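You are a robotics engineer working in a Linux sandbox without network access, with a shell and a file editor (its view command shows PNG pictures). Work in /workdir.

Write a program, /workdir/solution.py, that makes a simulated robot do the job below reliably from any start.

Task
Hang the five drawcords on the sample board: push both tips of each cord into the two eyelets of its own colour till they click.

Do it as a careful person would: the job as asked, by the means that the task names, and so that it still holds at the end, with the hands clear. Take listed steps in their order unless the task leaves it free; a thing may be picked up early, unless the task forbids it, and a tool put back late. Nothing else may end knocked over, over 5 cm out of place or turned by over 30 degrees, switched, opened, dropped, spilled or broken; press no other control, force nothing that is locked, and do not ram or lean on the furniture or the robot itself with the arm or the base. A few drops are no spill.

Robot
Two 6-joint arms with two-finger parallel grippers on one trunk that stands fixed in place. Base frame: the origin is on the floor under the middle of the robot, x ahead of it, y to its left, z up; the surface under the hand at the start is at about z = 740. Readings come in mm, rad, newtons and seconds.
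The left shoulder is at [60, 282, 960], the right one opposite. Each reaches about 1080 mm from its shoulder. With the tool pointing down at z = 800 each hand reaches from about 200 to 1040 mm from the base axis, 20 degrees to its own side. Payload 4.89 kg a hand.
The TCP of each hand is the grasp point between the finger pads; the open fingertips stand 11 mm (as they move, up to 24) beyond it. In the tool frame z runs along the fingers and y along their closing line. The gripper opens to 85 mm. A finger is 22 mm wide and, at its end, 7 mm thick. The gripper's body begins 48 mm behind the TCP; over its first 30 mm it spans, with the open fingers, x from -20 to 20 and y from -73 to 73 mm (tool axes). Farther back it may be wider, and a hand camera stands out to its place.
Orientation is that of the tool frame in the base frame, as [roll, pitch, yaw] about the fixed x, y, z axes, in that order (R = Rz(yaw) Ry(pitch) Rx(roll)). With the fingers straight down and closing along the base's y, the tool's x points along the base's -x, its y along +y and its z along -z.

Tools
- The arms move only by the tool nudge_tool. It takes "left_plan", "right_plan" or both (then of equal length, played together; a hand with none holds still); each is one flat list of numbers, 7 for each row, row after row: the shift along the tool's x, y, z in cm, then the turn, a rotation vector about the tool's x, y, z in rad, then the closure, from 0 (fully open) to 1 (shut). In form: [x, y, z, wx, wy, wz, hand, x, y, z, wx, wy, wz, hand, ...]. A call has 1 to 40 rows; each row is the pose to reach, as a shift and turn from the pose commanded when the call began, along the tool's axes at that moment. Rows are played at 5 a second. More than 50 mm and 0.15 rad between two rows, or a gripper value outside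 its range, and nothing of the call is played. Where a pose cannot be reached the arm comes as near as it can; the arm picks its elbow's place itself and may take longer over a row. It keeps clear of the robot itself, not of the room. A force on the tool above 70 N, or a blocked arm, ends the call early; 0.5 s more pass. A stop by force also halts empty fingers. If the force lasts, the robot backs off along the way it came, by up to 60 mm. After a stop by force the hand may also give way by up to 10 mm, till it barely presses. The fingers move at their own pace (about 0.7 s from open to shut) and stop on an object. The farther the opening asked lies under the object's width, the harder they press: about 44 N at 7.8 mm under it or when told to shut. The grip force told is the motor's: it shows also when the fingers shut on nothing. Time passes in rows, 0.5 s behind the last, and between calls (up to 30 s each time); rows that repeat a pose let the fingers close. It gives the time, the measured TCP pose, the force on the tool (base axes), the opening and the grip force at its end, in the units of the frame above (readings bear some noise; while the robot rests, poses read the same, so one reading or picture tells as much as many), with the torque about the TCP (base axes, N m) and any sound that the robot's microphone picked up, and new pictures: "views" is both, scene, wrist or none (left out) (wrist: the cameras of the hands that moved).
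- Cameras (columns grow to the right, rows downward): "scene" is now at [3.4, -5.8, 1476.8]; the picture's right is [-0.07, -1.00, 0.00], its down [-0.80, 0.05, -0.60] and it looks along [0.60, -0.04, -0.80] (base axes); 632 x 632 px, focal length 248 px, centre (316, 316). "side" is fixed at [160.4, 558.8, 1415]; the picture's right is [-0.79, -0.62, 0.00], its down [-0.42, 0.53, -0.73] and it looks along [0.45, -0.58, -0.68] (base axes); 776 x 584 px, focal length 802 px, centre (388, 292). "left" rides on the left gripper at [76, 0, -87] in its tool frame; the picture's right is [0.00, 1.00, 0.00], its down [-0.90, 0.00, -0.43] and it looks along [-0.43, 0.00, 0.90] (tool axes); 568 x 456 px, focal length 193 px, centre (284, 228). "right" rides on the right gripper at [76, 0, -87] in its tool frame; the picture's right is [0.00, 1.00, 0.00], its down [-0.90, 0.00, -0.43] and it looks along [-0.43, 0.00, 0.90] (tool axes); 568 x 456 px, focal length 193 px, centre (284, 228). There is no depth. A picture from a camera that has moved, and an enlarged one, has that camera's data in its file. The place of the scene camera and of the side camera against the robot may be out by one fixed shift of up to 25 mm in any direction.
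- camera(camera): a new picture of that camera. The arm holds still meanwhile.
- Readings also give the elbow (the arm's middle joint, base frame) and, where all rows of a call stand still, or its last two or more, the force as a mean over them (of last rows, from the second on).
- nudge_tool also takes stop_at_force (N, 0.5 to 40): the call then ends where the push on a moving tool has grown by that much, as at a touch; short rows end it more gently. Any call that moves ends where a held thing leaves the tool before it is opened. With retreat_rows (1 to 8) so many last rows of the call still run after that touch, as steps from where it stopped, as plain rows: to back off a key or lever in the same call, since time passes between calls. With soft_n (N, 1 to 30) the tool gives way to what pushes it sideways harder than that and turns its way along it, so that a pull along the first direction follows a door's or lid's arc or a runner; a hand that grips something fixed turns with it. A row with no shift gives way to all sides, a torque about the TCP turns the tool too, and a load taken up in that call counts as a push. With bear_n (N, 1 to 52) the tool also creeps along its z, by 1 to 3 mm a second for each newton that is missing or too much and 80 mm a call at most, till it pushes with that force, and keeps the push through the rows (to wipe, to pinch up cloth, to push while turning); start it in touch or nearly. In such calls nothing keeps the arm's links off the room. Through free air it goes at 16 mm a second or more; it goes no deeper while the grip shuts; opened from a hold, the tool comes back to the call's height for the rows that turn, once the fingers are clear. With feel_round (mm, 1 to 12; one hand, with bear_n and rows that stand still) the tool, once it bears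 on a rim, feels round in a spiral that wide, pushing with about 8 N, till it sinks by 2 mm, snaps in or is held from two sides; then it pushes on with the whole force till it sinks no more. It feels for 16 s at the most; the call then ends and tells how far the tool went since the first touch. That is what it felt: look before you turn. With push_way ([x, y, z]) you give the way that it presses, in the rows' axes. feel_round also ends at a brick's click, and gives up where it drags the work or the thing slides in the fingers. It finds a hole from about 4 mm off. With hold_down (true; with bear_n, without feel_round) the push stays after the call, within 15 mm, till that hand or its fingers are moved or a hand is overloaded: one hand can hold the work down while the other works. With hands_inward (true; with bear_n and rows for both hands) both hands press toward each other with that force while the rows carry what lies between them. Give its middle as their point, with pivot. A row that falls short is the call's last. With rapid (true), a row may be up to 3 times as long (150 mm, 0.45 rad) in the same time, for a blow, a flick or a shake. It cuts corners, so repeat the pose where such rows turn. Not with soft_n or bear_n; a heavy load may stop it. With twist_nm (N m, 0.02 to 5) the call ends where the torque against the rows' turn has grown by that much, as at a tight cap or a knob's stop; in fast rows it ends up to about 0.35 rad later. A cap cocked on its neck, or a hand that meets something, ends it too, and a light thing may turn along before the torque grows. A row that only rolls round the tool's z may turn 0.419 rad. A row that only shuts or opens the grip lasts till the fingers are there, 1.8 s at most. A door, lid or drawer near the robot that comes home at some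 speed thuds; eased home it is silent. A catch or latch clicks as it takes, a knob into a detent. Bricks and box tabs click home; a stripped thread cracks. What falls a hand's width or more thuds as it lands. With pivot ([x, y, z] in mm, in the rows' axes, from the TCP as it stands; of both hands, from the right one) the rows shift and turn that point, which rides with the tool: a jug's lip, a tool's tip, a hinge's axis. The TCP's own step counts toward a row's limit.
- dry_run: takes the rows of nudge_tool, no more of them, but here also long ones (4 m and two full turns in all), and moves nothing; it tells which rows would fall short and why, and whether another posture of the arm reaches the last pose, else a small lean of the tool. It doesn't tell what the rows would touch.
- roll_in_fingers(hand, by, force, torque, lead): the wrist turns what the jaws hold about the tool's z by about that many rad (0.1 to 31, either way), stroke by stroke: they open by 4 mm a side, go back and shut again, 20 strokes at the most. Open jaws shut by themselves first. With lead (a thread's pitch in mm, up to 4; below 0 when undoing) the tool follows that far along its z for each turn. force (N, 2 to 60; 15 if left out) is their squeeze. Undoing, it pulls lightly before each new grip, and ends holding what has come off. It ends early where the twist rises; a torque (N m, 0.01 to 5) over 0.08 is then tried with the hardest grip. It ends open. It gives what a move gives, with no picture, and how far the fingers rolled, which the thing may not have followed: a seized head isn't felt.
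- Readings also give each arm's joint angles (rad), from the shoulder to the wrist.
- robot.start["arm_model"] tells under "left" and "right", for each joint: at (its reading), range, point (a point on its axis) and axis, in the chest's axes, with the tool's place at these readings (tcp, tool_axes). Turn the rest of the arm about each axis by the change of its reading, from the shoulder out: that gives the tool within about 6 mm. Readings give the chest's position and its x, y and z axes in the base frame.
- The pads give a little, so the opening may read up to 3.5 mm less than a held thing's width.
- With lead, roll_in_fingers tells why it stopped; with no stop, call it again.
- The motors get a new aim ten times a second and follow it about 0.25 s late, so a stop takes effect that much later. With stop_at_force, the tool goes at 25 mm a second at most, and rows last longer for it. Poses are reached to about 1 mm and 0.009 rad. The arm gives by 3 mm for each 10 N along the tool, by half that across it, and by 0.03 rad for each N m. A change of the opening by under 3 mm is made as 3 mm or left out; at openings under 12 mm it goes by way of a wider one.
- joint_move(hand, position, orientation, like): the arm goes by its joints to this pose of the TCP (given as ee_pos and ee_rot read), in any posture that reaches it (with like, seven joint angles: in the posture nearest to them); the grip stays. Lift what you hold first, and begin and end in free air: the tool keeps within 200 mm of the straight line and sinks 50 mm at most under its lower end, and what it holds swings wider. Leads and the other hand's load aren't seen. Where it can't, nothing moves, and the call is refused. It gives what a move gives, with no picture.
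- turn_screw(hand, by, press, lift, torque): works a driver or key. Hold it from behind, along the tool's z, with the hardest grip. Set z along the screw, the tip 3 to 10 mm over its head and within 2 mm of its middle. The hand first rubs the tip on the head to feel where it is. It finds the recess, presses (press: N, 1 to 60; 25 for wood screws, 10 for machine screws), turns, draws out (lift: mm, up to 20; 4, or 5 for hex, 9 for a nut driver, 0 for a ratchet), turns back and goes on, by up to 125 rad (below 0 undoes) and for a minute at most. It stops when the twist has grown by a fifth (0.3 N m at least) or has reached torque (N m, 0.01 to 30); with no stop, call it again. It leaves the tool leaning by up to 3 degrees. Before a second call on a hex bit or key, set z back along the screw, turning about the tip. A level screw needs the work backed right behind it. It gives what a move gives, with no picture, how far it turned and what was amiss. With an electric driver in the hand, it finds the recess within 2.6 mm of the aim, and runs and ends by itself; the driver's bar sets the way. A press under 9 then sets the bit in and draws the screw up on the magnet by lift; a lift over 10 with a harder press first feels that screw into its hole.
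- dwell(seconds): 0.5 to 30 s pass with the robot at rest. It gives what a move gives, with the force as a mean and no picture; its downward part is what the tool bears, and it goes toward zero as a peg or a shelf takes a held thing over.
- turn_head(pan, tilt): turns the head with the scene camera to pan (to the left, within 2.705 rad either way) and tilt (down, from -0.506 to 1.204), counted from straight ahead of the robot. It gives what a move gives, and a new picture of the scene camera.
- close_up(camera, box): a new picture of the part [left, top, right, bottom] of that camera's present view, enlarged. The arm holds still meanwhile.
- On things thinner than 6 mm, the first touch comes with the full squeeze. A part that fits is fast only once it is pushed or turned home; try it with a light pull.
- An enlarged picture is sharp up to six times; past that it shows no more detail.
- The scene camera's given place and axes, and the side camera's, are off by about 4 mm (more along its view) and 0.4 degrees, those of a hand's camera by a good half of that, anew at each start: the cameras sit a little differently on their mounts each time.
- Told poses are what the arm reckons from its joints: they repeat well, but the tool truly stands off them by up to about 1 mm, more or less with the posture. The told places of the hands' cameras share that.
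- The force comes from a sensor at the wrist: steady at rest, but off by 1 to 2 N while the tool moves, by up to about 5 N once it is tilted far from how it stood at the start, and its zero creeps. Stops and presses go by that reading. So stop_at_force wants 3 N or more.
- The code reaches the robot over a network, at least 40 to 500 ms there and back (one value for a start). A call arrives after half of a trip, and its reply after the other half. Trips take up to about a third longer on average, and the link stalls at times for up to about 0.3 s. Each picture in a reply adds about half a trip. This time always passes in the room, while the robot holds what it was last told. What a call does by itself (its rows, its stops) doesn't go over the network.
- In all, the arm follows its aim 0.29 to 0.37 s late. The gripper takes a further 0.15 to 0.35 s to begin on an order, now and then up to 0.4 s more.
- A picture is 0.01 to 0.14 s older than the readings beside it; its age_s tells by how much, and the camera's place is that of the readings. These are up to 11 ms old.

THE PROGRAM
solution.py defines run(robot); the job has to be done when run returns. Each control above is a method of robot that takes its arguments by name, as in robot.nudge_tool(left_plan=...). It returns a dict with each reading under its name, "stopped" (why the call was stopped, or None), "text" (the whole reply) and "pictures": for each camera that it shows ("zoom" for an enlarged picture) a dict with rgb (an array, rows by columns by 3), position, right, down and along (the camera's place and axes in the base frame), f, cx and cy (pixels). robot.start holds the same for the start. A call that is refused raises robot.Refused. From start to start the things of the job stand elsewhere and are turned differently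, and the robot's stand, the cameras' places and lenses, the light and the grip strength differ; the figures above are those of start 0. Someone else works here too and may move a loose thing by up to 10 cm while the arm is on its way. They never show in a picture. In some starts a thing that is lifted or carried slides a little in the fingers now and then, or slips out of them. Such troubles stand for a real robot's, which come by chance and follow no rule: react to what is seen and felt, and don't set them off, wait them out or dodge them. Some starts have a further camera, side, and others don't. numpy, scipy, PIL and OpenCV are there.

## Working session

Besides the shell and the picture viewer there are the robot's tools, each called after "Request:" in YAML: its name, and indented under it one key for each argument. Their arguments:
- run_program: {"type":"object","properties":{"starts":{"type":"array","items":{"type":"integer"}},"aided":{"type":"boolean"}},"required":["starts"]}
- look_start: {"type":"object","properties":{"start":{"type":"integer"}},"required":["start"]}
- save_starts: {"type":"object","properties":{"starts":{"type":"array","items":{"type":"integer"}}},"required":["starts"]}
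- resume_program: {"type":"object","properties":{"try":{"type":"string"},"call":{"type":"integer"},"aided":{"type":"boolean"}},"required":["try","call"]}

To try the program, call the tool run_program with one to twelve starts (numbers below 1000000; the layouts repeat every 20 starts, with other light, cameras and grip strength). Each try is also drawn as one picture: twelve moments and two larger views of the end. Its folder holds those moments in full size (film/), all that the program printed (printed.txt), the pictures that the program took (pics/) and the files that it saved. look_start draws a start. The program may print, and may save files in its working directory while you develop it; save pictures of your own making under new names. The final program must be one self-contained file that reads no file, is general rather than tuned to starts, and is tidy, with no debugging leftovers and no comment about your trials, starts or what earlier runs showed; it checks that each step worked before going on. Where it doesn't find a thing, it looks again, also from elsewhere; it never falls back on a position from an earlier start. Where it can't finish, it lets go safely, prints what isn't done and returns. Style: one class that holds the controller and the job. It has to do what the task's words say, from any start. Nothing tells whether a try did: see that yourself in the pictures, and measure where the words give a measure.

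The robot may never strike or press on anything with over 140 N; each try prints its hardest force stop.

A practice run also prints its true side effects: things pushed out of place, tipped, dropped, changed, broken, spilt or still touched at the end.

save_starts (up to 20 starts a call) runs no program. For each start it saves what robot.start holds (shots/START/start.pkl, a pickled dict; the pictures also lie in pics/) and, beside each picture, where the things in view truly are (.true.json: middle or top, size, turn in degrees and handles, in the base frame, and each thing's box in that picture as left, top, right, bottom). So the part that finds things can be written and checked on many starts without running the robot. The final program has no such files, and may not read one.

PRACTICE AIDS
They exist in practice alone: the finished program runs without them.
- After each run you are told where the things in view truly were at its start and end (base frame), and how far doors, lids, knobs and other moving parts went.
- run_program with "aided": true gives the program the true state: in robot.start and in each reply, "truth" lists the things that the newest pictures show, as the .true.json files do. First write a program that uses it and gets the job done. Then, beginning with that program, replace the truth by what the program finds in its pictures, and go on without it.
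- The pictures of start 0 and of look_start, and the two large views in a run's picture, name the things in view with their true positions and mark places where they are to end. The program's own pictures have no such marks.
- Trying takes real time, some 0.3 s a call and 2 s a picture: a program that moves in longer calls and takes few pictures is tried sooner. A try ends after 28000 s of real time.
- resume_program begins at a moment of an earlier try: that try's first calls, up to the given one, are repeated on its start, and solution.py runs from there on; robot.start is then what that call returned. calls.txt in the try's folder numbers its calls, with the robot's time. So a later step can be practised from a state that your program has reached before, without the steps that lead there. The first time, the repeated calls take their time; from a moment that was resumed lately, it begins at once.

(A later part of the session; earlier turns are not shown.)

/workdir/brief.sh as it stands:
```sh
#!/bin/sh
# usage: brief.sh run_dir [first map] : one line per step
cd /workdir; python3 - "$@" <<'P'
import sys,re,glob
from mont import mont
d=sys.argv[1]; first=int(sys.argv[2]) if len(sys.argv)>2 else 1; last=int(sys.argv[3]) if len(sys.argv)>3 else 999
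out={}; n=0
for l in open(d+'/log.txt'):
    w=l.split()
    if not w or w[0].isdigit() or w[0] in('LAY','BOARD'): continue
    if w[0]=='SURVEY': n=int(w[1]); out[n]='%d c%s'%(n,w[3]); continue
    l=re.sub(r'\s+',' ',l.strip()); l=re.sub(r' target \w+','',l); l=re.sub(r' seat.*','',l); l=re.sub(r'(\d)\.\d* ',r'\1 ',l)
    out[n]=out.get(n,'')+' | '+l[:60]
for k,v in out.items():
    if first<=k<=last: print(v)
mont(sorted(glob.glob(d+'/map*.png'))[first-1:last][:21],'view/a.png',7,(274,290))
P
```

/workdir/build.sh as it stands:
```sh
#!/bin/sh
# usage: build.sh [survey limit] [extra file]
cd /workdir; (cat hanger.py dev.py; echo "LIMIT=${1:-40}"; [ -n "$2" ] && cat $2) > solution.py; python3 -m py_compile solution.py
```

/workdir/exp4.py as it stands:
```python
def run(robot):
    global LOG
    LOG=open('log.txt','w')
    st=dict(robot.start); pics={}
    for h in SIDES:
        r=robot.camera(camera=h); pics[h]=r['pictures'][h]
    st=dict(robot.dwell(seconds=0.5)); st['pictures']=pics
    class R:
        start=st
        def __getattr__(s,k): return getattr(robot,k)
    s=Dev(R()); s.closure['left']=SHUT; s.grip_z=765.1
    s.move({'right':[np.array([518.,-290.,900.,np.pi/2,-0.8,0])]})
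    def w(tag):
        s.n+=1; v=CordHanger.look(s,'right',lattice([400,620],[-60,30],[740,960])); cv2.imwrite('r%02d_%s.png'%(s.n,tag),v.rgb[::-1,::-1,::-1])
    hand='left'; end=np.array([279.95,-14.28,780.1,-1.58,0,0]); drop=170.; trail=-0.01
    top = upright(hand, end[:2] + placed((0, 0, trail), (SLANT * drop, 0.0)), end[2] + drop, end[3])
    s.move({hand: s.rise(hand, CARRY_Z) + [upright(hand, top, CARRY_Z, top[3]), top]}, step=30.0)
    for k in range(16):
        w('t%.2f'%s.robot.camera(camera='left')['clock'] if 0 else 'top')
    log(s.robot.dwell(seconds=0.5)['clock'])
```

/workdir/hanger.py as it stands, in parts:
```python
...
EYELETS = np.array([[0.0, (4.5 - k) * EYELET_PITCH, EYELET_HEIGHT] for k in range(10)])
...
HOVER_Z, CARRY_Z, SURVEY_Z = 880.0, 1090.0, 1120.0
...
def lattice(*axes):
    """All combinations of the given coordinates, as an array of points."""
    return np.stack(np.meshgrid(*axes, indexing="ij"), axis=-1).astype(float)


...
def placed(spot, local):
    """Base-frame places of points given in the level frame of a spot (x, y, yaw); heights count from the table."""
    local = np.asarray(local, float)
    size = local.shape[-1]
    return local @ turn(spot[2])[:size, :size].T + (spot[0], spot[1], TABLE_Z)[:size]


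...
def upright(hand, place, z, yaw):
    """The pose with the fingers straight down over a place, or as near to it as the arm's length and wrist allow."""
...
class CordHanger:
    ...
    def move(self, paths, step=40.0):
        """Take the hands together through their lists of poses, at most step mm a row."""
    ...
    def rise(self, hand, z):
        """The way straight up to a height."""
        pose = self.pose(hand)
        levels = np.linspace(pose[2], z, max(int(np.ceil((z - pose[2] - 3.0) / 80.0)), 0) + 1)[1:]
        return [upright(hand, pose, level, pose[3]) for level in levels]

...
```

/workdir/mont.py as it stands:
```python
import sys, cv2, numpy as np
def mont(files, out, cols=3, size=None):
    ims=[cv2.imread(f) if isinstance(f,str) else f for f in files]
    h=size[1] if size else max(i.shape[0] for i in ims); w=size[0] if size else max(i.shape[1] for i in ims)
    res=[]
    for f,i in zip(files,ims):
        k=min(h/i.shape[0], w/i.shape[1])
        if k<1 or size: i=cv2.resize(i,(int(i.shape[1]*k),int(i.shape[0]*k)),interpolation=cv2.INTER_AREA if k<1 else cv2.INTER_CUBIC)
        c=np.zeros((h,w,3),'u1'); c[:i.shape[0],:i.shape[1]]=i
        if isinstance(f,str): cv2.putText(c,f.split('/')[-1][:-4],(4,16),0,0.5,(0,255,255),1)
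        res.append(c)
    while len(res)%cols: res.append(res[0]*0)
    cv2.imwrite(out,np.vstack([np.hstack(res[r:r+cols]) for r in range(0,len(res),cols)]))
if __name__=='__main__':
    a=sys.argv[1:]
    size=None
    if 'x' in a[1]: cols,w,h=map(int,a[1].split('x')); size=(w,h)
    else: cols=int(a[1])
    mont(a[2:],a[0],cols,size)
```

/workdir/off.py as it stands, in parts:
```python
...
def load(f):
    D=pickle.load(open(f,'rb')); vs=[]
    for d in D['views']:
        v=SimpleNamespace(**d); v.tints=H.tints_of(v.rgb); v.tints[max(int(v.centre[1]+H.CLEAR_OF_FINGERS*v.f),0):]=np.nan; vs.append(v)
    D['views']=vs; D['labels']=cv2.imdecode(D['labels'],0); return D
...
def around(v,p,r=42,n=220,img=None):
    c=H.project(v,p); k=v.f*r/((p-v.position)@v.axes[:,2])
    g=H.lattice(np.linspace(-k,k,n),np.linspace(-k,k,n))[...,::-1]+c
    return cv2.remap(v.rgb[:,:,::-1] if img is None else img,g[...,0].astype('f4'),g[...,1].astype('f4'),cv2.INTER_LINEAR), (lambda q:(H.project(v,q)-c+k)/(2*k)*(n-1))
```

Request:
resume_program:
  try: "runs/030_start11"
  call: 23
  aided: true

```text
start 11: the program crashed; ended at 34 s after 4 calls; force stops 0; side effects: yellow drawcord is still touched; picture: runs/034_start11/film.png
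truly, at the start (base frame, mm): red drawcord middle [622.0, 106.0, 743.0]; red cord tip middle [712.0, 94.0, 746.0], turned -121.0 degrees; red cord tip middle [691.0, 58.0, 746.0], turned -121.0 degrees; yellow drawcord middle [563.0, 161.0, 743.0]; yellow cord tip middle [650.0, 180.0, 746.0], turned -91.0 degrees; yellow cord tip middle [649.0, 138.0, 746.0], turned -91.0 degrees; blue drawcord middle [884.0, -64.0, 755.0]; blue cord tip middle [854.0, -70.0, 752.0], turned -69.0 degrees; white drawcord middle [630.0, -37.0, 743.0]; white cord tip middle [713.0, -69.0, 746.0], turned -125.0 degrees; white cord tip middle [689.0, -104.0, 746.0], turned -125.0 degrees; black drawcord middle [510.0, -155.0, 743.0]; black cord tip middle [599.0, -148.0, 746.0], turned -98.0 degrees; black cord tip middle [593.0, -189.0, 746.0], turned -98.0 degrees; large lock spring middle [550.0, 290.0, 763.0], turned -90.0 degrees; spring rack middle [550.0, 347.0, 750.0], turned -90.0 degrees
truly, at the end (base frame, mm): red drawcord middle [621.0, 105.0, 743.0]; red cord tip middle [712.0, 94.0, 746.0], turned -120.0 degrees; red cord tip middle [691.0, 58.0, 746.0], turned -121.0 degrees; yellow drawcord middle [556.0, 169.0, 743.0]; yellow cord tip middle [637.0, 222.0, 746.0], turned -78.0 degrees; yellow cord tip middle [645.0, 138.0, 746.0], turned -89.0 degrees; blue drawcord middle [884.0, -64.0, 755.0]; white drawcord middle [630.0, -37.0, 743.0]; white cord tip middle [713.0, -69.0, 746.0], turned -125.0 degrees; white cord tip middle [689.0, -104.0, 746.0], turned -125.0 degrees; black drawcord middle [510.0, -155.0, 743.0]; black cord tip middle [599.0, -148.0, 746.0], turned -98.0 degrees; black cord tip middle [593.0, -189.0, 746.0], turned -98.0 degrees; large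 lock spring middle [550.0, 290.0, 763.0], turned -90.0 degrees; spring rack middle [550.0, 347.0, 750.0], turned -90.0 degrees; large lock housing middle [735.0, 374.0, 766.0], turned -90.0 degrees
Traceback (most recent call last):
  File "solution.py", line 1160, in run
    s.move({'right':[np.array([518.,-290.,900.,np.pi/2,-0.8,0])]})
    ~~~~~~^^^^^^^^^^^^^^^^^^^^^^^^^^^^^^^^^^^^^^^^^^^^^^^^^^^^^^^^
  File "solution.py", line 480, in move
    raise RuntimeError(f"a move was stopped: {self.readings['stopped']}")
RuntimeError: a move was stopped: stopped in row 15 (right hand): the arm was blocked; the commanded pose is now the measured one
```

```bash
cd /workdir && sed -i "s/\[518.,-290.,900.,np.pi\/2,-0.8/[440.,-250.,930.,np.pi\/2,-0.7/" exp4.py && ./build.sh 40 exp4.py
```

```text
(no output)
```

Request:
resume_program:
  try: "runs/030_start11"
  call: 23
  aided: true

```text
start 11: the program ran to its end; ended at 43 s after 22 calls; force stops 0; side effects: yellow drawcord is still touched; picture: runs/035_start11/film.png
truly, at the start (base frame, mm): red drawcord middle [622.0, 106.0, 743.0]; red cord tip middle [712.0, 94.0, 746.0], turned -121.0 degrees; red cord tip middle [691.0, 58.0, 746.0], turned -121.0 degrees; yellow drawcord middle [563.0, 161.0, 743.0]; yellow cord tip middle [650.0, 180.0, 746.0], turned -91.0 degrees; yellow cord tip middle [649.0, 138.0, 746.0], turned -91.0 degrees; blue drawcord middle [884.0, -64.0, 755.0]; blue cord tip middle [854.0, -70.0, 752.0], turned -69.0 degrees; white drawcord middle [630.0, -37.0, 743.0]; white cord tip middle [713.0, -69.0, 746.0], turned -125.0 degrees; white cord tip middle [689.0, -104.0, 746.0], turned -125.0 degrees; black drawcord middle [510.0, -155.0, 743.0]; black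 cord tip middle [599.0, -148.0, 746.0], turned -98.0 degrees; black cord tip middle [593.0, -189.0, 746.0], turned -98.0 degrees; large lock spring middle [550.0, 290.0, 763.0], turned -90.0 degrees; spring rack middle [550.0, 347.0, 750.0], turned -90.0 degrees
truly, at the end (base frame, mm): red drawcord middle [621.0, 105.0, 743.0]; red cord tip middle [712.0, 94.0, 746.0], turned -120.0 degrees; red cord tip middle [691.0, 58.0, 746.0], turned -121.0 degrees; yellow drawcord middle [518.0, -20.0, 877.0]; yellow cord tip middle [518.0, 18.0, 787.0], turned -90.0 degrees; yellow cord tip middle [517.0, -65.0, 795.0], turned -90.0 degrees; blue drawcord middle [884.0, -64.0, 755.0]; white drawcord middle [630.0, -37.0, 743.0]; white cord tip middle [713.0, -69.0, 746.0], turned -125.0 degrees; white cord tip middle [689.0, -104.0, 746.0], turned -125.0 degrees; black drawcord middle [510.0, -155.0, 743.0]; black cord tip middle [599.0, -148.0, 746.0], turned -98.0 degrees; black cord tip middle [593.0, -189.0, 746.0], turned -98.0 degrees; large lock spring middle [550.0, 290.0, 763.0], turned -90.0 degrees; large lock spring middle [550.0, 328.0, 763.0], turned -90.0 degrees; spring rack middle [550.0, 347.0, 750.0], turned -90.0 degrees
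```

```bash
cd /workdir && python3 mont.py view/a.png 8x240x260 runs/035_start11/r*_top.png; tail -20 runs/035_start11/calls.txt | tr '\n' ';'
```

```text
26 28.9 s dwell;27 32.6 s nudge_tool;28 38.5 s nudge_tool;29 38.6 s close_up;30 38.8 s close_up;31 39.0 s close_up;32 39.2 s close_up;33 39.4 s close_up;34 39.6 s close_up;35 39.8 s close_up;36 39.9 s close_up;37 40.1 s close_up;38 40.3 s close_up;39 40.5 s close_up;40 40.7 s close_up;41 40.9 s close_up;42 41.1 s close_up;43 41.3 s close_up;44 41.5 s close_up;45 42.7 s dwell;
```

View /workdir/view/a.png

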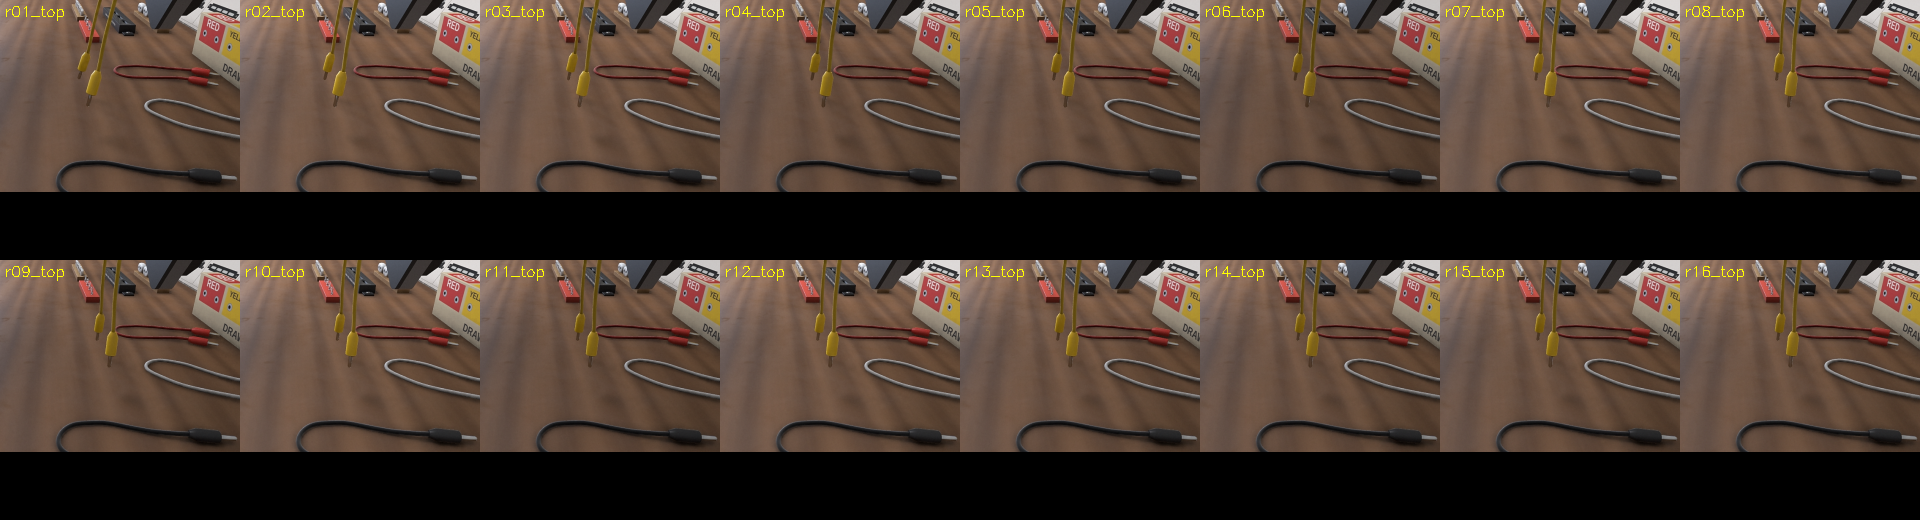

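```bash
cd /workdir && python3 - <<'P'
s=open('exp4.py').read()
a=s.index("    s.move({hand: s.rise(hand, CARRY_Z)"); 
s=s[:a]+"""    end[0]+=60; top[0]+=60
    for k in (0,3,5,7,9,12):
        s.move({hand: s.rise(hand, CARRY_Z) + [upright(hand, top, CARRY_Z, top[3]), top]}, step=30.0)
        if k: s.move({hand:[top+(end-top)*k/12.0]},step=25.0)
        w('k%d'%k)
    for k in (0,3,5,7,9,12):
        s.move({hand: s.rise(hand, CARRY_Z) + [upright(hand, top, CARRY_Z, top[3]), top]}, step=30.0)
        s.robot.dwell(seconds=1.0)
        if k: s.move({hand:[top+(end-top)*k/12.0]},step=25.0)
        w('p%d'%k)
"""
s=s.replace("lattice([400,620],[-60,30],[740,960])","lattice([220,660],[-60,30],[740,960])")
open('exp5.py','w').write(s)
P
./build.sh 40 exp5.py
```

```text
(no output)
```

Request:
resume_program:
  try: "runs/030_start11"
  call: 23
  aided: true

```text
start 11: the program ran to its end; ended at 119 s after 44 calls; force stops 0; side effects: yellow drawcord is still touched; picture: runs/036_start11/film.png
truly, at the start (base frame, mm): red drawcord middle [622.0, 106.0, 743.0]; red cord tip middle [712.0, 94.0, 746.0], turned -121.0 degrees; red cord tip middle [691.0, 58.0, 746.0], turned -121.0 degrees; yellow drawcord middle [563.0, 161.0, 743.0]; yellow cord tip middle [650.0, 180.0, 746.0], turned -91.0 degrees; yellow cord tip middle [649.0, 138.0, 746.0], turned -91.0 degrees; blue drawcord middle [884.0, -64.0, 755.0]; blue cord tip middle [854.0, -70.0, 752.0], turned -69.0 degrees; white drawcord middle [630.0, -37.0, 743.0]; white cord tip middle [713.0, -69.0, 746.0], turned -125.0 degrees; white cord tip middle [689.0, -104.0, 746.0], turned -125.0 degrees; black drawcord middle [510.0, -155.0, 743.0]; black cord tip middle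 [599.0, -148.0, 746.0], turned -98.0 degrees; black cord tip middle [593.0, -189.0, 746.0], turned -98.0 degrees; large lock spring middle [550.0, 290.0, 763.0], turned -90.0 degrees; spring rack middle [550.0, 347.0, 750.0], turned -90.0 degrees
truly, at the end (base frame, mm): red drawcord middle [621.0, 105.0, 743.0]; red cord tip middle [712.0, 94.0, 746.0], turned -120.0 degrees; red cord tip middle [691.0, 58.0, 746.0], turned -121.0 degrees; yellow drawcord middle [386.0, -18.0, 750.0]; yellow cord tip middle [474.0, 33.0, 746.0], turned -81.0 degrees; yellow cord tip middle [465.0, -78.0, 746.0], turned -106.0 degrees; blue drawcord middle [884.0, -64.0, 755.0]; white drawcord middle [630.0, -37.0, 743.0]; white cord tip middle [713.0, -69.0, 746.0], turned -125.0 degrees; white cord tip middle [689.0, -104.0, 746.0], turned -125.0 degrees; black drawcord middle [510.0, -155.0, 743.0]; black cord tip middle [599.0, -148.0, 746.0], turned -98.0 degrees; black cord tip middle [593.0, -189.0, 746.0], turned -98.0 degrees; large lock spring middle [550.0, 290.0, 763.0], turned -90.0 degrees; spring rack middle [550.0, 347.0, 750.0], turned -90.0 degrees
```

```bash
cd /workdir && python3 mont.py view/a.png 6x320x260 runs/036_start11/r[0-9]*.png
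```

```text
(no output)
```

View /workdir/view/a.png

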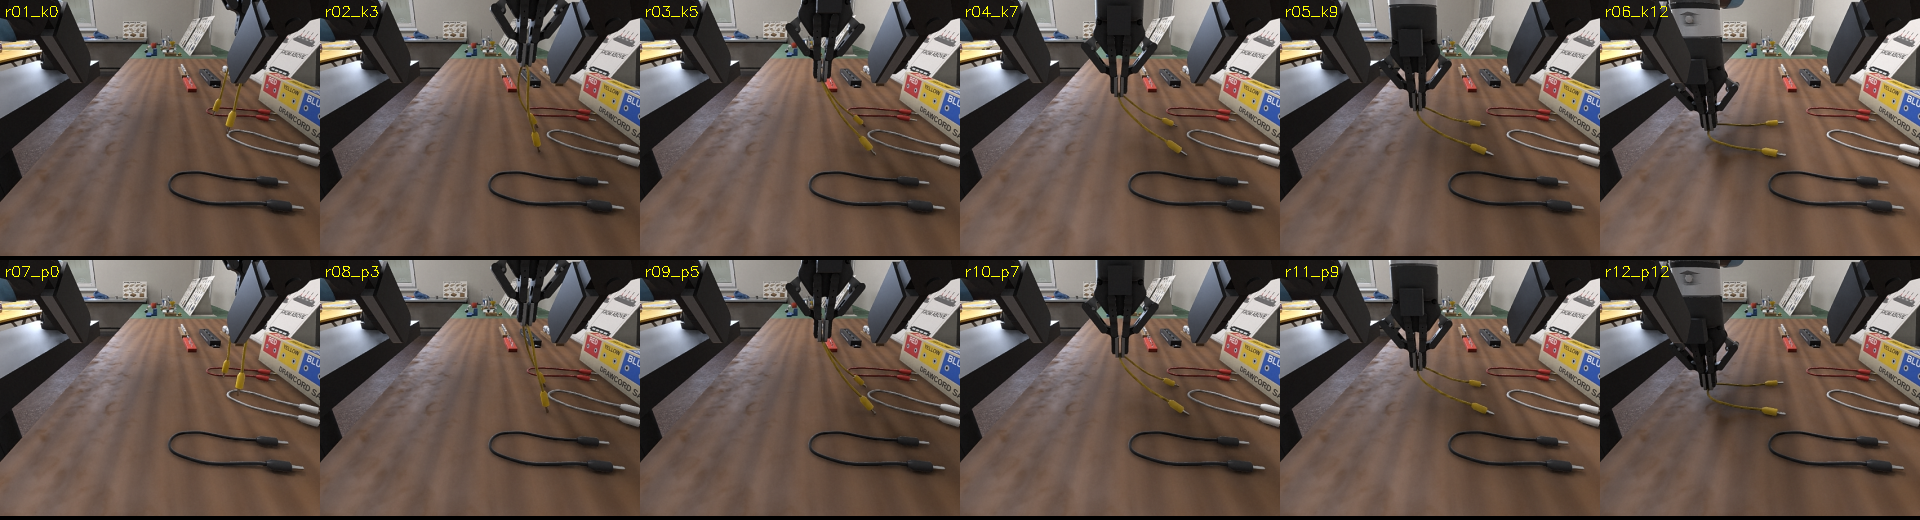

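```bash
cd /workdir && cat off.py ed.py; ./brief.sh runs/030_start15 8 20; grep -n -A9 "COMB" runs/030_start15/log.txt | cut -c1-210 | sed -n 1,60p
```

```text
import pickle,glob,importlib,numpy as np,cv2
from types import SimpleNamespace
import hanger as H
from mont import mont
np.set_printoptions(precision=2,suppress=True,linewidth=200)
PAL=np.array([[0,0,255],[0,220,255],[255,80,0],[255,255,255],[0,0,0],[60,90,130],[0,200,0],[128,0,128]],'u1')
def load(f):
    D=pickle.load(open(f,'rb')); vs=[]
    for d in D['views']:
        v=SimpleNamespace(**d); v.tints=H.tints_of(v.rgb); v.tints[max(int(v.centre[1]+H.CLEAR_OF_FINGERS*v.f),0):]=np.nan; vs.append(v)
    D['views']=vs; D['labels']=cv2.imdecode(D['labels'],0); return D
def hanger(D,edge=-490):
    s=H.CordHanger.__new__(H.CordHanger)
    s.board,s.order,s.filled,s.clicked,s.labels,s.edge,s.misses=D['board'],D['order'],set(D['filled']),set(D['clicked']),D['labels'].copy(),edge,[]
    s.target=D['target']; s.laid=set(); s.balks=0; s.unruly=set(); s.combs=[0]*5
    s.read_map(); return s
def crop(s,c,r=120,k=3):
    im=PAL[s.labels].copy(); im[s.heights>H.LOW]=(im[s.heights>H.LOW]*0.5+(0,100,0)).astype('u1')
    i=(np.array(c[:2])-H.MAP_ORIGIN).astype(int)
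    return cv2.resize(im[max(i[0]-r,0):i[0]+r,i[1]-r:i[1]+r][::-1,::-1],None,fx=k,fy=k,interpolation=cv2.INTER_NEAREST)
def tipdata(fs):
    out=[]
    for f in fs:
        for T in pickle.load(open(f,'rb')):
            vs=[]
            for d in T['views']:
                v=SimpleNamespace(**d); v.tints=H.tints_of(v.rgb); v.tints[max(int(v.centre[1]+H.CLEAR_OF_FINGERS*v.f),0):]=np.nan; vs.append(v)
            T['views']=vs; out.append(T)
    return out
def around(v,p,r=42,n=220,img=None):
    c=H.project(v,p); k=v.f*r/((p-v.position)@v.axes[:,2])
    g=H.lattice(np.linspace(-k,k,n),np.linspace(-k,k,n))[...,::-1]+c
    return cv2.remap(v.rgb[:,:,::-1] if img is None else img,g[...,0].astype('f4'),g[...,1].astype('f4'),cv2.INTER_LINEAR), (lambda q:(H.project(v,q)-c+k)/(2*k)*(n-1))
class Ed:
    def __init__(s,f='hanger.py'): s.f=f; s.s=open(f).read()
    def rep(s,a,b):
        assert s.s.count(a)==1,(s.s.count(a),a)
        s.s=s.s.replace(a,b)
    def between(s,a,b,new):
        assert s.s.count(a)==1,(s.s.count(a),a)
        i=s.s.index(a); j=s.s.index(b,i); s.s=s.s[:i]+new+s.s[j:]
    def save(s): open(s.f,'w').write(s.s)
8 c160 | FREE blue 4 [-164 -141.] -95 | PICK right blue [ 526 -111 -1.66] tip | PLUG right 5 True t 4.1
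9 c180 | PICK right black [ 485 -186 1.22] pinch
10 c200 | PICK right white [ 911 -123 0.] pinch
11 c217 | PICK right white [340 55 -2.02] tip | SIGHT yaw 66 h 9 tilt -13 | PLUG right 6 True t 6.3
12 c241 | FREE white 6 [-90 8.] -33 | PICK right black [ 226 -132 1.57] pinch
13 c258 | FREE white 6 [-90 7.] -37 | COMB right 6 | UNFOLD right 6 | held | end [-15 0.]
14 c270 | FREE white 6 [-83 7.] -31 | PICK right white [593 -52 -0.01] tip | SIGHT yaw -28 h 9 tilt -8 | SETBACK the hand has no room at the white cord's tip
15 c285 | FREE white 6 [-83 7.] -31 | PICK right white [593 -52 -0.01] tip | SIGHT yaw -28 h 9 tilt -8 | SETBACK the hand has no room at the white cord's tip
16 c300 | FREE white 6 [-83 7.] -30 | COMB right 6 | UNFOLD right 6 | held | end [-15 1.]
17 c312 | FREE white 6 [-78 7.] -28 | PICK right white [598 -53 -0.01] tip | SIGHT yaw -25 h 9 tilt -7 | SETBACK the hand has no room at the white cord's tip
18 c327 | FREE blue 5 [-5 20.] -1 | COMB right 5 | SETBACK the fingers met something beside the eyelet
19 c338 | FREE blue 5 [-4 18.] -16 | COMB right 5 | SETBACK the fingers met something beside the eyelet
20 c352 | FREE blue 5 [-3 15.] -24 | COMB right 5 | SETBACK the fingers met something beside the eyelet
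269:  COMB right 6
270-    259 437.0 l 9 [ 469.7  329.1 1119.9    0.    -0.    -0. ] err [-0.3 -0.9 -0.1] F [1.1, -0.9, 0.2] w 21.1   
271-    259 437.0 r 9 [674.8  -66.5  847.2   -0.01  -0.    -0.  ] err [0.99 0.46 0.7 ] F [1.1, -0.1, 1.0] w 20.8   
272-    260 440.2 r 12 [673.8  -66.6  811.2   -0.01  -0.    -0.  ] err [-0.01  0.36 -0.3 ] F [0.3, 0.1, 0.9] w 20.8 {'stop_at_force': 5.0}  
273-  UNFOLD right 6
274-    261 441.6 r 1 [673.8  -66.6  811.2   -0.01  -0.    -0.  ] err [0. 0. 0.] F [0.0, 0.0, 0.6] w 44.9   
275-    262 442.9 r 3 [674.3  -66.8  810.    -0.01  -0.    -0.  ] err [ 0.49  0.16 10.5 ] F [1.7, 0.5, -0.3] w 44.9 {'stop_at_force': 5.0}  3 (right hand): the force on the tool changed by as muc 
276-  held
277-    263 444.5 r 1 [674.2  -66.8  810.1   -0.01  -0.    -0.  ] err [-0.1  0.   0.1] F [1.6, 0.5, 0.1] w 21.4   
278-    264 445.7 r 2 [673.9  -67.   879.8   -0.01  -0.     0.01] err [-0.3 -0.2 -0.2] F [0.9, -0.3, -0.2] w 21.4   
--
322:  COMB right 6
323-    301 487.9 l 9 [ 469.4  329.1 1119.5    0.     0.    -0. ] err [-0.6 -0.9 -0.5] F [1.3, -1.0, -0.1] w 21.1   
324-    301 487.9 r 9 [674.   -67.5  846.2   -0.01   0.    -0.  ] err [ 0.19 -0.54 -0.3 ] F [0.2, 0.4, 1.4] w 21.4   
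325-    302 491.1 r 12 [674.3  -67.5  811.7   -0.01   0.    -0.  ] err [ 0.49 -0.54  0.2 ] F [0.6, -0.4, 1.0] w 21.4 {'stop_at_force': 5.0}  
326-  UNFOLD right 6
327-    303 492.6 r 1 [674.3  -67.5  811.8   -0.01   0.    -0.  ] err [0.  0.  0.1] F [1.0, -0.5, 0.6] w 44.9   
328-    304 494.0 r 4 [673.7  -67.5  807.4   -0.01   0.    -0.  ] err [-0.11 -0.54  7.9 ] F [0.4, -2.6, 0.6] w 44.6 {'stop_at_force': 5.0}  4 (right hand): the force on the tool changed by as muc 
329-  held
330-    305 495.6 r 1 [673.7 -66.4 807.8   0.    0.    0. ] err [0.  1.1 0.4] F [0.5, 0.3, 0.1] w 21.4   
331-    306 496.8 r 2 [673.6 -66.5 880.4   0.    0.    0. ] err [-0.1 -0.1  0.4] F [0.0, 0.5, 0.0] w 21.4   
--
357:  COMB right 5
358-    328 522.5 l 10 [ 469.3  329.4 1120.2    0.    -0.    -0. ] err [-0.7 -0.6  0.2] F [0.4, -0.8, 0.7] w 21.1   
359-    328 522.5 r 10 [674.9  -26.   847.2   -0.    -0.01  -0.  ] err [0.87 0.96 0.7 ] F [0.3, 0.5, 0.6] w 21.4   
360-    329 525.7 r 12 [674.  -27.  817.7  -0.    0.   -0. ] err [-0.03 -0.04  6.2 ] F [-0.1, 0.8, 0.9] w 21.4 {'stop_at_force': 5.0}  12 (right hand): the force on the tool changed by as mu 
361-  SETBACK the fingers met something beside the eyelet
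362-    330 526.7 l 1 [ 469.2  329.4 1120.3    0.    -0.    -0. ] err [-0.2  0.   0.1] F [0.5, -1.0, 0.5] w 21.1   
363-    331 527.7 r 1 [674.1 -26.9 818.   -0.    0.   -0. ] err [0. 0. 0.] F [-0.3, 0.5, 1.1] w 21.4   
364-    332 528.9 r 2 [674.  -27.2 879.9  -0.    0.   -0. ] err [-0.1 -0.3 -0.1] F [0.5, 0.3, -0.6] w 21.4   
365-    333 531.3 l 8 [ 549.7   164.1  1120.     -0.01    0.25   -0.  ] err [-0.35  0.39  0.  ] F [0.8, -0.1, 0.3] w 21.1   
366-    333 531.3 r 8 [ 547.1  -176.3  1119.5    -0.01    0.24    0.01] err [-1.13 -0.01 -0.5 ] F [1.2, 0.8, -0.4] w 21.4   
--
371:  COMB right 5
372-    339 539.3 l 10 [ 469.9  330.1 1119.6   -0.     0.     0. ] err [-0.1  0.1 -0.4] F [1.1, -0.5, 0.6] w 21.1   
373-    339 539.3 r 10 [674.1 -27.2 847.3  -0.   -0.    0. ] err [ 0.07 -0.24  0.8 ] F [0.7, 0.4, 0.4] w 21.4   
374-    340 542.4 r 12 [673.7 -26.6 819.2  -0.    0.    0. ] err [-0.33  0.36  7.7 ] F [1.0, 0.9, 2.6] w 21.1 {'stop_at_force': 5.0}  12 (right hand): the force on the tool changed by as mu 
375-  SETBACK the fingers met something beside the eyelet
376-    341 543.4 l 1 [ 469.8  330.2 1119.6   -0.     0.     0. ] err [0. 0. 0.] F [0.9, -0.9, 1.1] w 21.1   
377-    342 544.5 r 1 [673.6 -26.6 819.3  -0.    0.    0. ] err [-0.1  0.  -0.1] F [0.7, 0.6, 2.0] w 21.1   
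378-    343 545.7 r 2 [674.2 -27.3 879.8  -0.   -0.    0. ] err [ 0.6 -0.7 -0.2] F [1.3, 0.4, -0.2] w 21.4   
379-    344 548.1 l 8 [ 549.5   163.8  1120.6    -0.      0.25   -0.  ] err [-0.55  0.09  0.6 ] F [0.9, -0.6, 0.5] w 21.1   
380-    344 548.1 r 8 [ 548.5  -175.   1120.5    -0.01    0.25   -0.  ] err [0.27 1.29 0.5 ] F [1.6, 0.8, 0.3] w 21.4   
--
387:  COMB right 5
388-    353 556.4 l 9 [ 470.2   331.1  1118.1    -0.01   -0.     -0.01] err [ 0.2  1.1 -1.9] F [0.6, -0.3, 0.2] w 21.1   
389-    353 556.4 r 9 [674.6  -27.   846.2   -0.01  -0.01  -0.  ] err [ 0.57 -0.04 -0.3 ] F [-0.1, 0.7, 1.1] w 21.4   
390-    354 559.7 r 12 [673.3  -26.8  818.    -0.01   0.    -0.  ] err [-0.73  0.16  6.5 ] F [-0.1, 0.1, 1.6] w 21.1 {'stop_at_force': 5.0}  12 (right hand): the force on the tool changed by as mu 
391-  SETBACK the fingers met something beside the eyelet
392-    355 560.7 l 1 [ 470.2   331.2  1118.1    -0.01   -0.     -0.  ] err [0. 0. 0.] F [0.7, -0.2, 0.3] w 21.1   
393-    356 561.7 r 1 [673.4  -26.7  818.3   -0.01   0.    -0.  ] err [ 0.   0.  -0.1] F [-0.5, 0.0, 1.5] w 21.1   
394-    357 562.9 r 2 [674.1  -26.6  880.1   -0.01   0.    -0.  ] err [0.7 0.1 0.1] F [1.5, -0.4, 0.0] w 21.4   
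395-    358 565.3 l 8 [ 549.7   163.5  1119.8    -0.01    0.25    0.  ] err [-0.35 -0.21 -0.2 ] F [0.6, 0.0, 0.8] w 21.1   
396-    358 565.3 r 8 [ 549.8  -178.1  1119.6    -0.      0.25   -0.  ] err [ 1.57 -1.81 -0.4 ] F [0.3, 0.1, -1.1] w 21.4   
```

```bash
cd /workdir && cat > zoomboard.py <<'P'
import sys
from off import *
# usage: zoomboard.py eyelet r surveyNN.pkl...
k=int(sys.argv[1]); r=int(sys.argv[2]); ims=[]
for i,f in enumerate(sys.argv[3:]):
    D=load(f); v=D['views'][2 if k<5 else 3]
    im,_=around(v,H.placed(D['board'],H.EYELETS[k]-(r*0.7,0,25)),r=r,n=460)
    cv2.imwrite('/tmp/z%02d.png'%i,im); ims.append('/tmp/z%02d.png'%i)
mont(ims,'view/b.png',4,(460,460))
P
python3 zoomboard.py 6 90 runs/030_start15/survey1[2-8].pkl runs/030_start15/survey20.pkl
```

```text
(no output)
```

View /workdir/view/b.png

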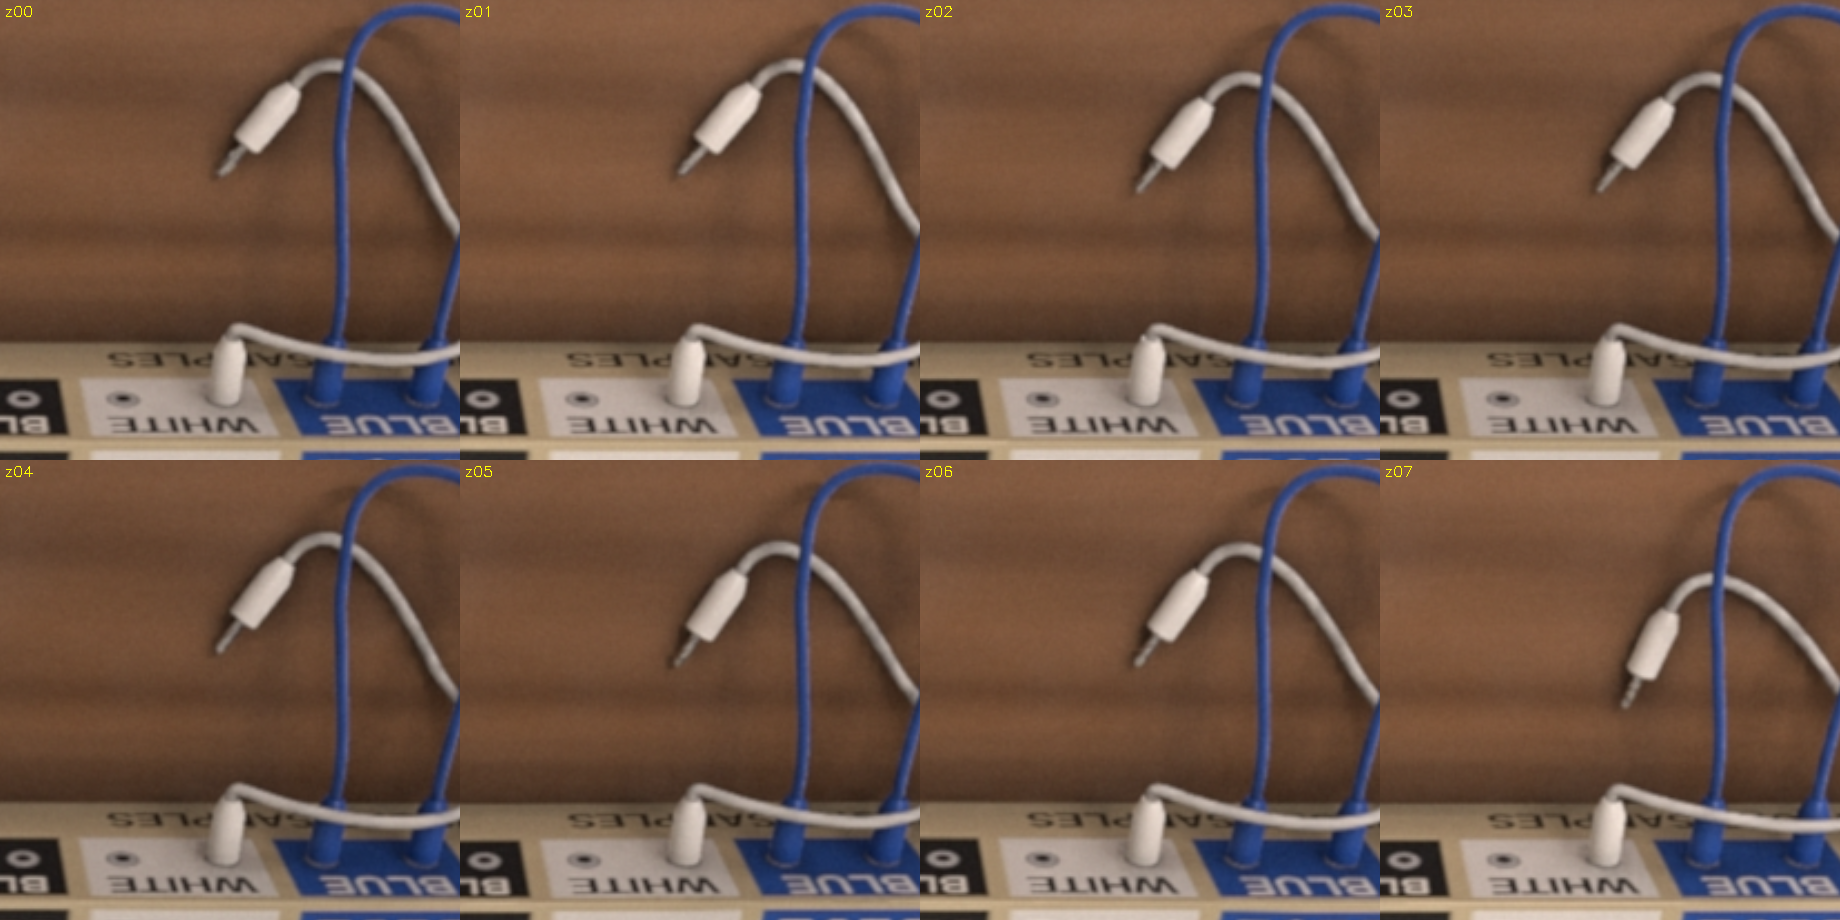

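```bash
cd /workdir && ./brief.sh runs/030_start35 10 19 | cut -c1-200; ./brief.sh runs/030_start31 5 22 | cut -c1-220;  ./brief.sh runs/030_start11 6 13 | cut -c1-220; python3 zoomboard.py 6 110 runs/030_start35/survey1[2457].pkl; cp view/b.png /tmp/b1.png;  python3 zoomboard.py 4 110 runs/030_start31/survey{09,11,13,14}.pkl; cp view/b.png /tmp/b2.png; python3 mont.py view/b.png 1x1840x460 /tmp/b1.png /tmp/b2.png
```

```text
10 c200 | PICK right white [ 909 -124 -0.17] pinch
11 c217 | PICK right white [342 94 -2.02] tip | SIGHT yaw 69 h 7 tilt -11 | PLUG right 6 True t 5.8
12 c241 | FREE white 6 [-112 7.] -23 | FREE white 6 [-11 9.] -100 | PICK right black [ 234 -124 1.57] pinch
13 c258 | FREE white 6 [-112 7.] -23 | FREE white 6 [-11 9.] -100 | COMB right 6 | UNFOLD right 6 | held | end [-15 -0.]
14 c270 | FREE white 6 [-112 7.] -25 | FREE white 6 [-11 9.] -100 | PICK right white [566 -55 0 ] tip | SIGHT yaw -19 h 9 tilt -16 | PLUG right 7 True t 3.5 | UNFOLD right 7 | held
15 c297 | COMB right 4 | UNFOLD right 4 | held | end [-15 0.]
16 c312 | COMB right 4 | UNFOLD right 4 | held | end [-15 -0.]
17 c327 | COMB right 4 | UNFOLD right 4 | held | end [-15 -1.]
18 c342 | UNPLUG right 4
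19 c356 | PICK right blue [546 -53 -0.52] pinch | SETBACK a move was stopped: stopped in row 9 (right hand): t
5 c98 | PICK right white [587 1 0.7] pinch
6 c118 | PICK left yellow [426 228 0.62] tip | PLUG left 2 True t 4.5
7 c139 | FREE yellow 2 [-100 -129.] -68 | PICK left yellow [634 -22 -1.18] tip | PLUG left 3 True t 4.3
8 c159 | PICK right black [ 458 -147 1.22] pinch
9 c179 | PICK right blue [835 -31 0.86] tip | SIGHT yaw 48 h 4 tilt 0 | PLUG right 4 True t 4.6
10 c202 | FREE blue 4 [-102 -61.] 132 | FREE blue 4 [-71 -65.] -7 | COMB right 4 | UNFOLD right 4 | held | end [-27 -1.]
11 c215 | FREE blue 4 [-93 -47.] 120 | FREE blue 4 [-63 -56.] -17 | PICK right blue [660 -41 -0.01] tip | SIGHT yaw -18 h 11 tilt 24 | PLUG right 5 False t 48.7 | SETBACK the tip did not click into its eyelet
12 c252 | FREE blue 4 [-75 -48.] 10 | PICK right blue [649 -40 -0.01] tip | SIGHT yaw 10 h 11 tilt 21 | PLUG right 5 False t 33.7 | SETBACK the tip did not click into its eyelet
13 c289 | FREE blue 4 [-82 -51.] 17 | COMB right 4 | UNFOLD right 4 | held | end [-311 -139.]
14 c316 | FREE blue 4 [-242 -101.] -145 | PICK right blue [506 -85 -0.01] tip | SETBACK the blue cord's tip can't be taken as it lies
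15 c330 | FREE blue 4 [-241 -100.] -147 | PICK right blue [506 -85 -0.01] tip | SETBACK the blue cord's tip can't be taken as it lies
16 c344 | FREE blue 4 [-241 -102.] -145 | COMB right 4 | UNFOLD right 4 | held | end [-310 -138.]
17 c370 | FREE blue 4 [-256 -118.] -121 | PICK right blue [491 -93 -0.01] tip | SIGHT yaw -101 h 7 tilt 29 | PLUG right 5 True t 4.8 | UNFOLD right 5 | held
18 c394 | PICK right white [ 459 -206 -0.08] tip | PLUG right 6 True t 4.5
19 c412 | FREE white 6 [-193 -136.] -106 | PICK right white [ 551 -188 -1.85] tip | PLUG right 7 True t 4.3
20 c429 | PICK right black [393 99 0.91] tip | PLUG right 8 True t 4.5
21 c447 | FREE black 8 [-195 -134.] -108 | PICK right black [ 549 -266 -1.89] tip | PLUG right 9 True t 4.4
22 c464
6 c118 | PICK right black [ 456 -147 1.4] pinch
7 c139 | PICK right blue [832 -31 0.82] tip | SIGHT yaw 47 h 4 tilt 0 | PLUG right 4 True t 3.8
8 c165 | FREE blue 4 [-102 -61.] 130 | FREE blue 4 [-71 -65.] -5 | COMB right 4 | UNFOLD right 4 | held | end [-251 -109.]
9 c198 | FREE blue 4 [-253 -79.] -157 | PICK right blue [494 -66 -0.01] tip | SETBACK the blue cord's tip can't be taken as it lies
10 c215 | FREE blue 4 [-253 -79.] -158 | PICK right blue [494 -67 -0.01] tip | SETBACK the blue cord's tip can't be taken as it lies
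11 c232 | FREE blue 4 [-253 -79.] -159 | COMB right 4 | UNFOLD right 4 | held | end [-311 -138.]
12 c261 | PICK right blue [484 -81 -0.01] tip | SIGHT yaw -91 h 10 tilt 32 | PLUG right 5 True t 14.9 | UNFOLD right 5 | held
13 c292 | PICK right white [395 17 -0.86] tip | PLUG right 6 True t 3.7
```

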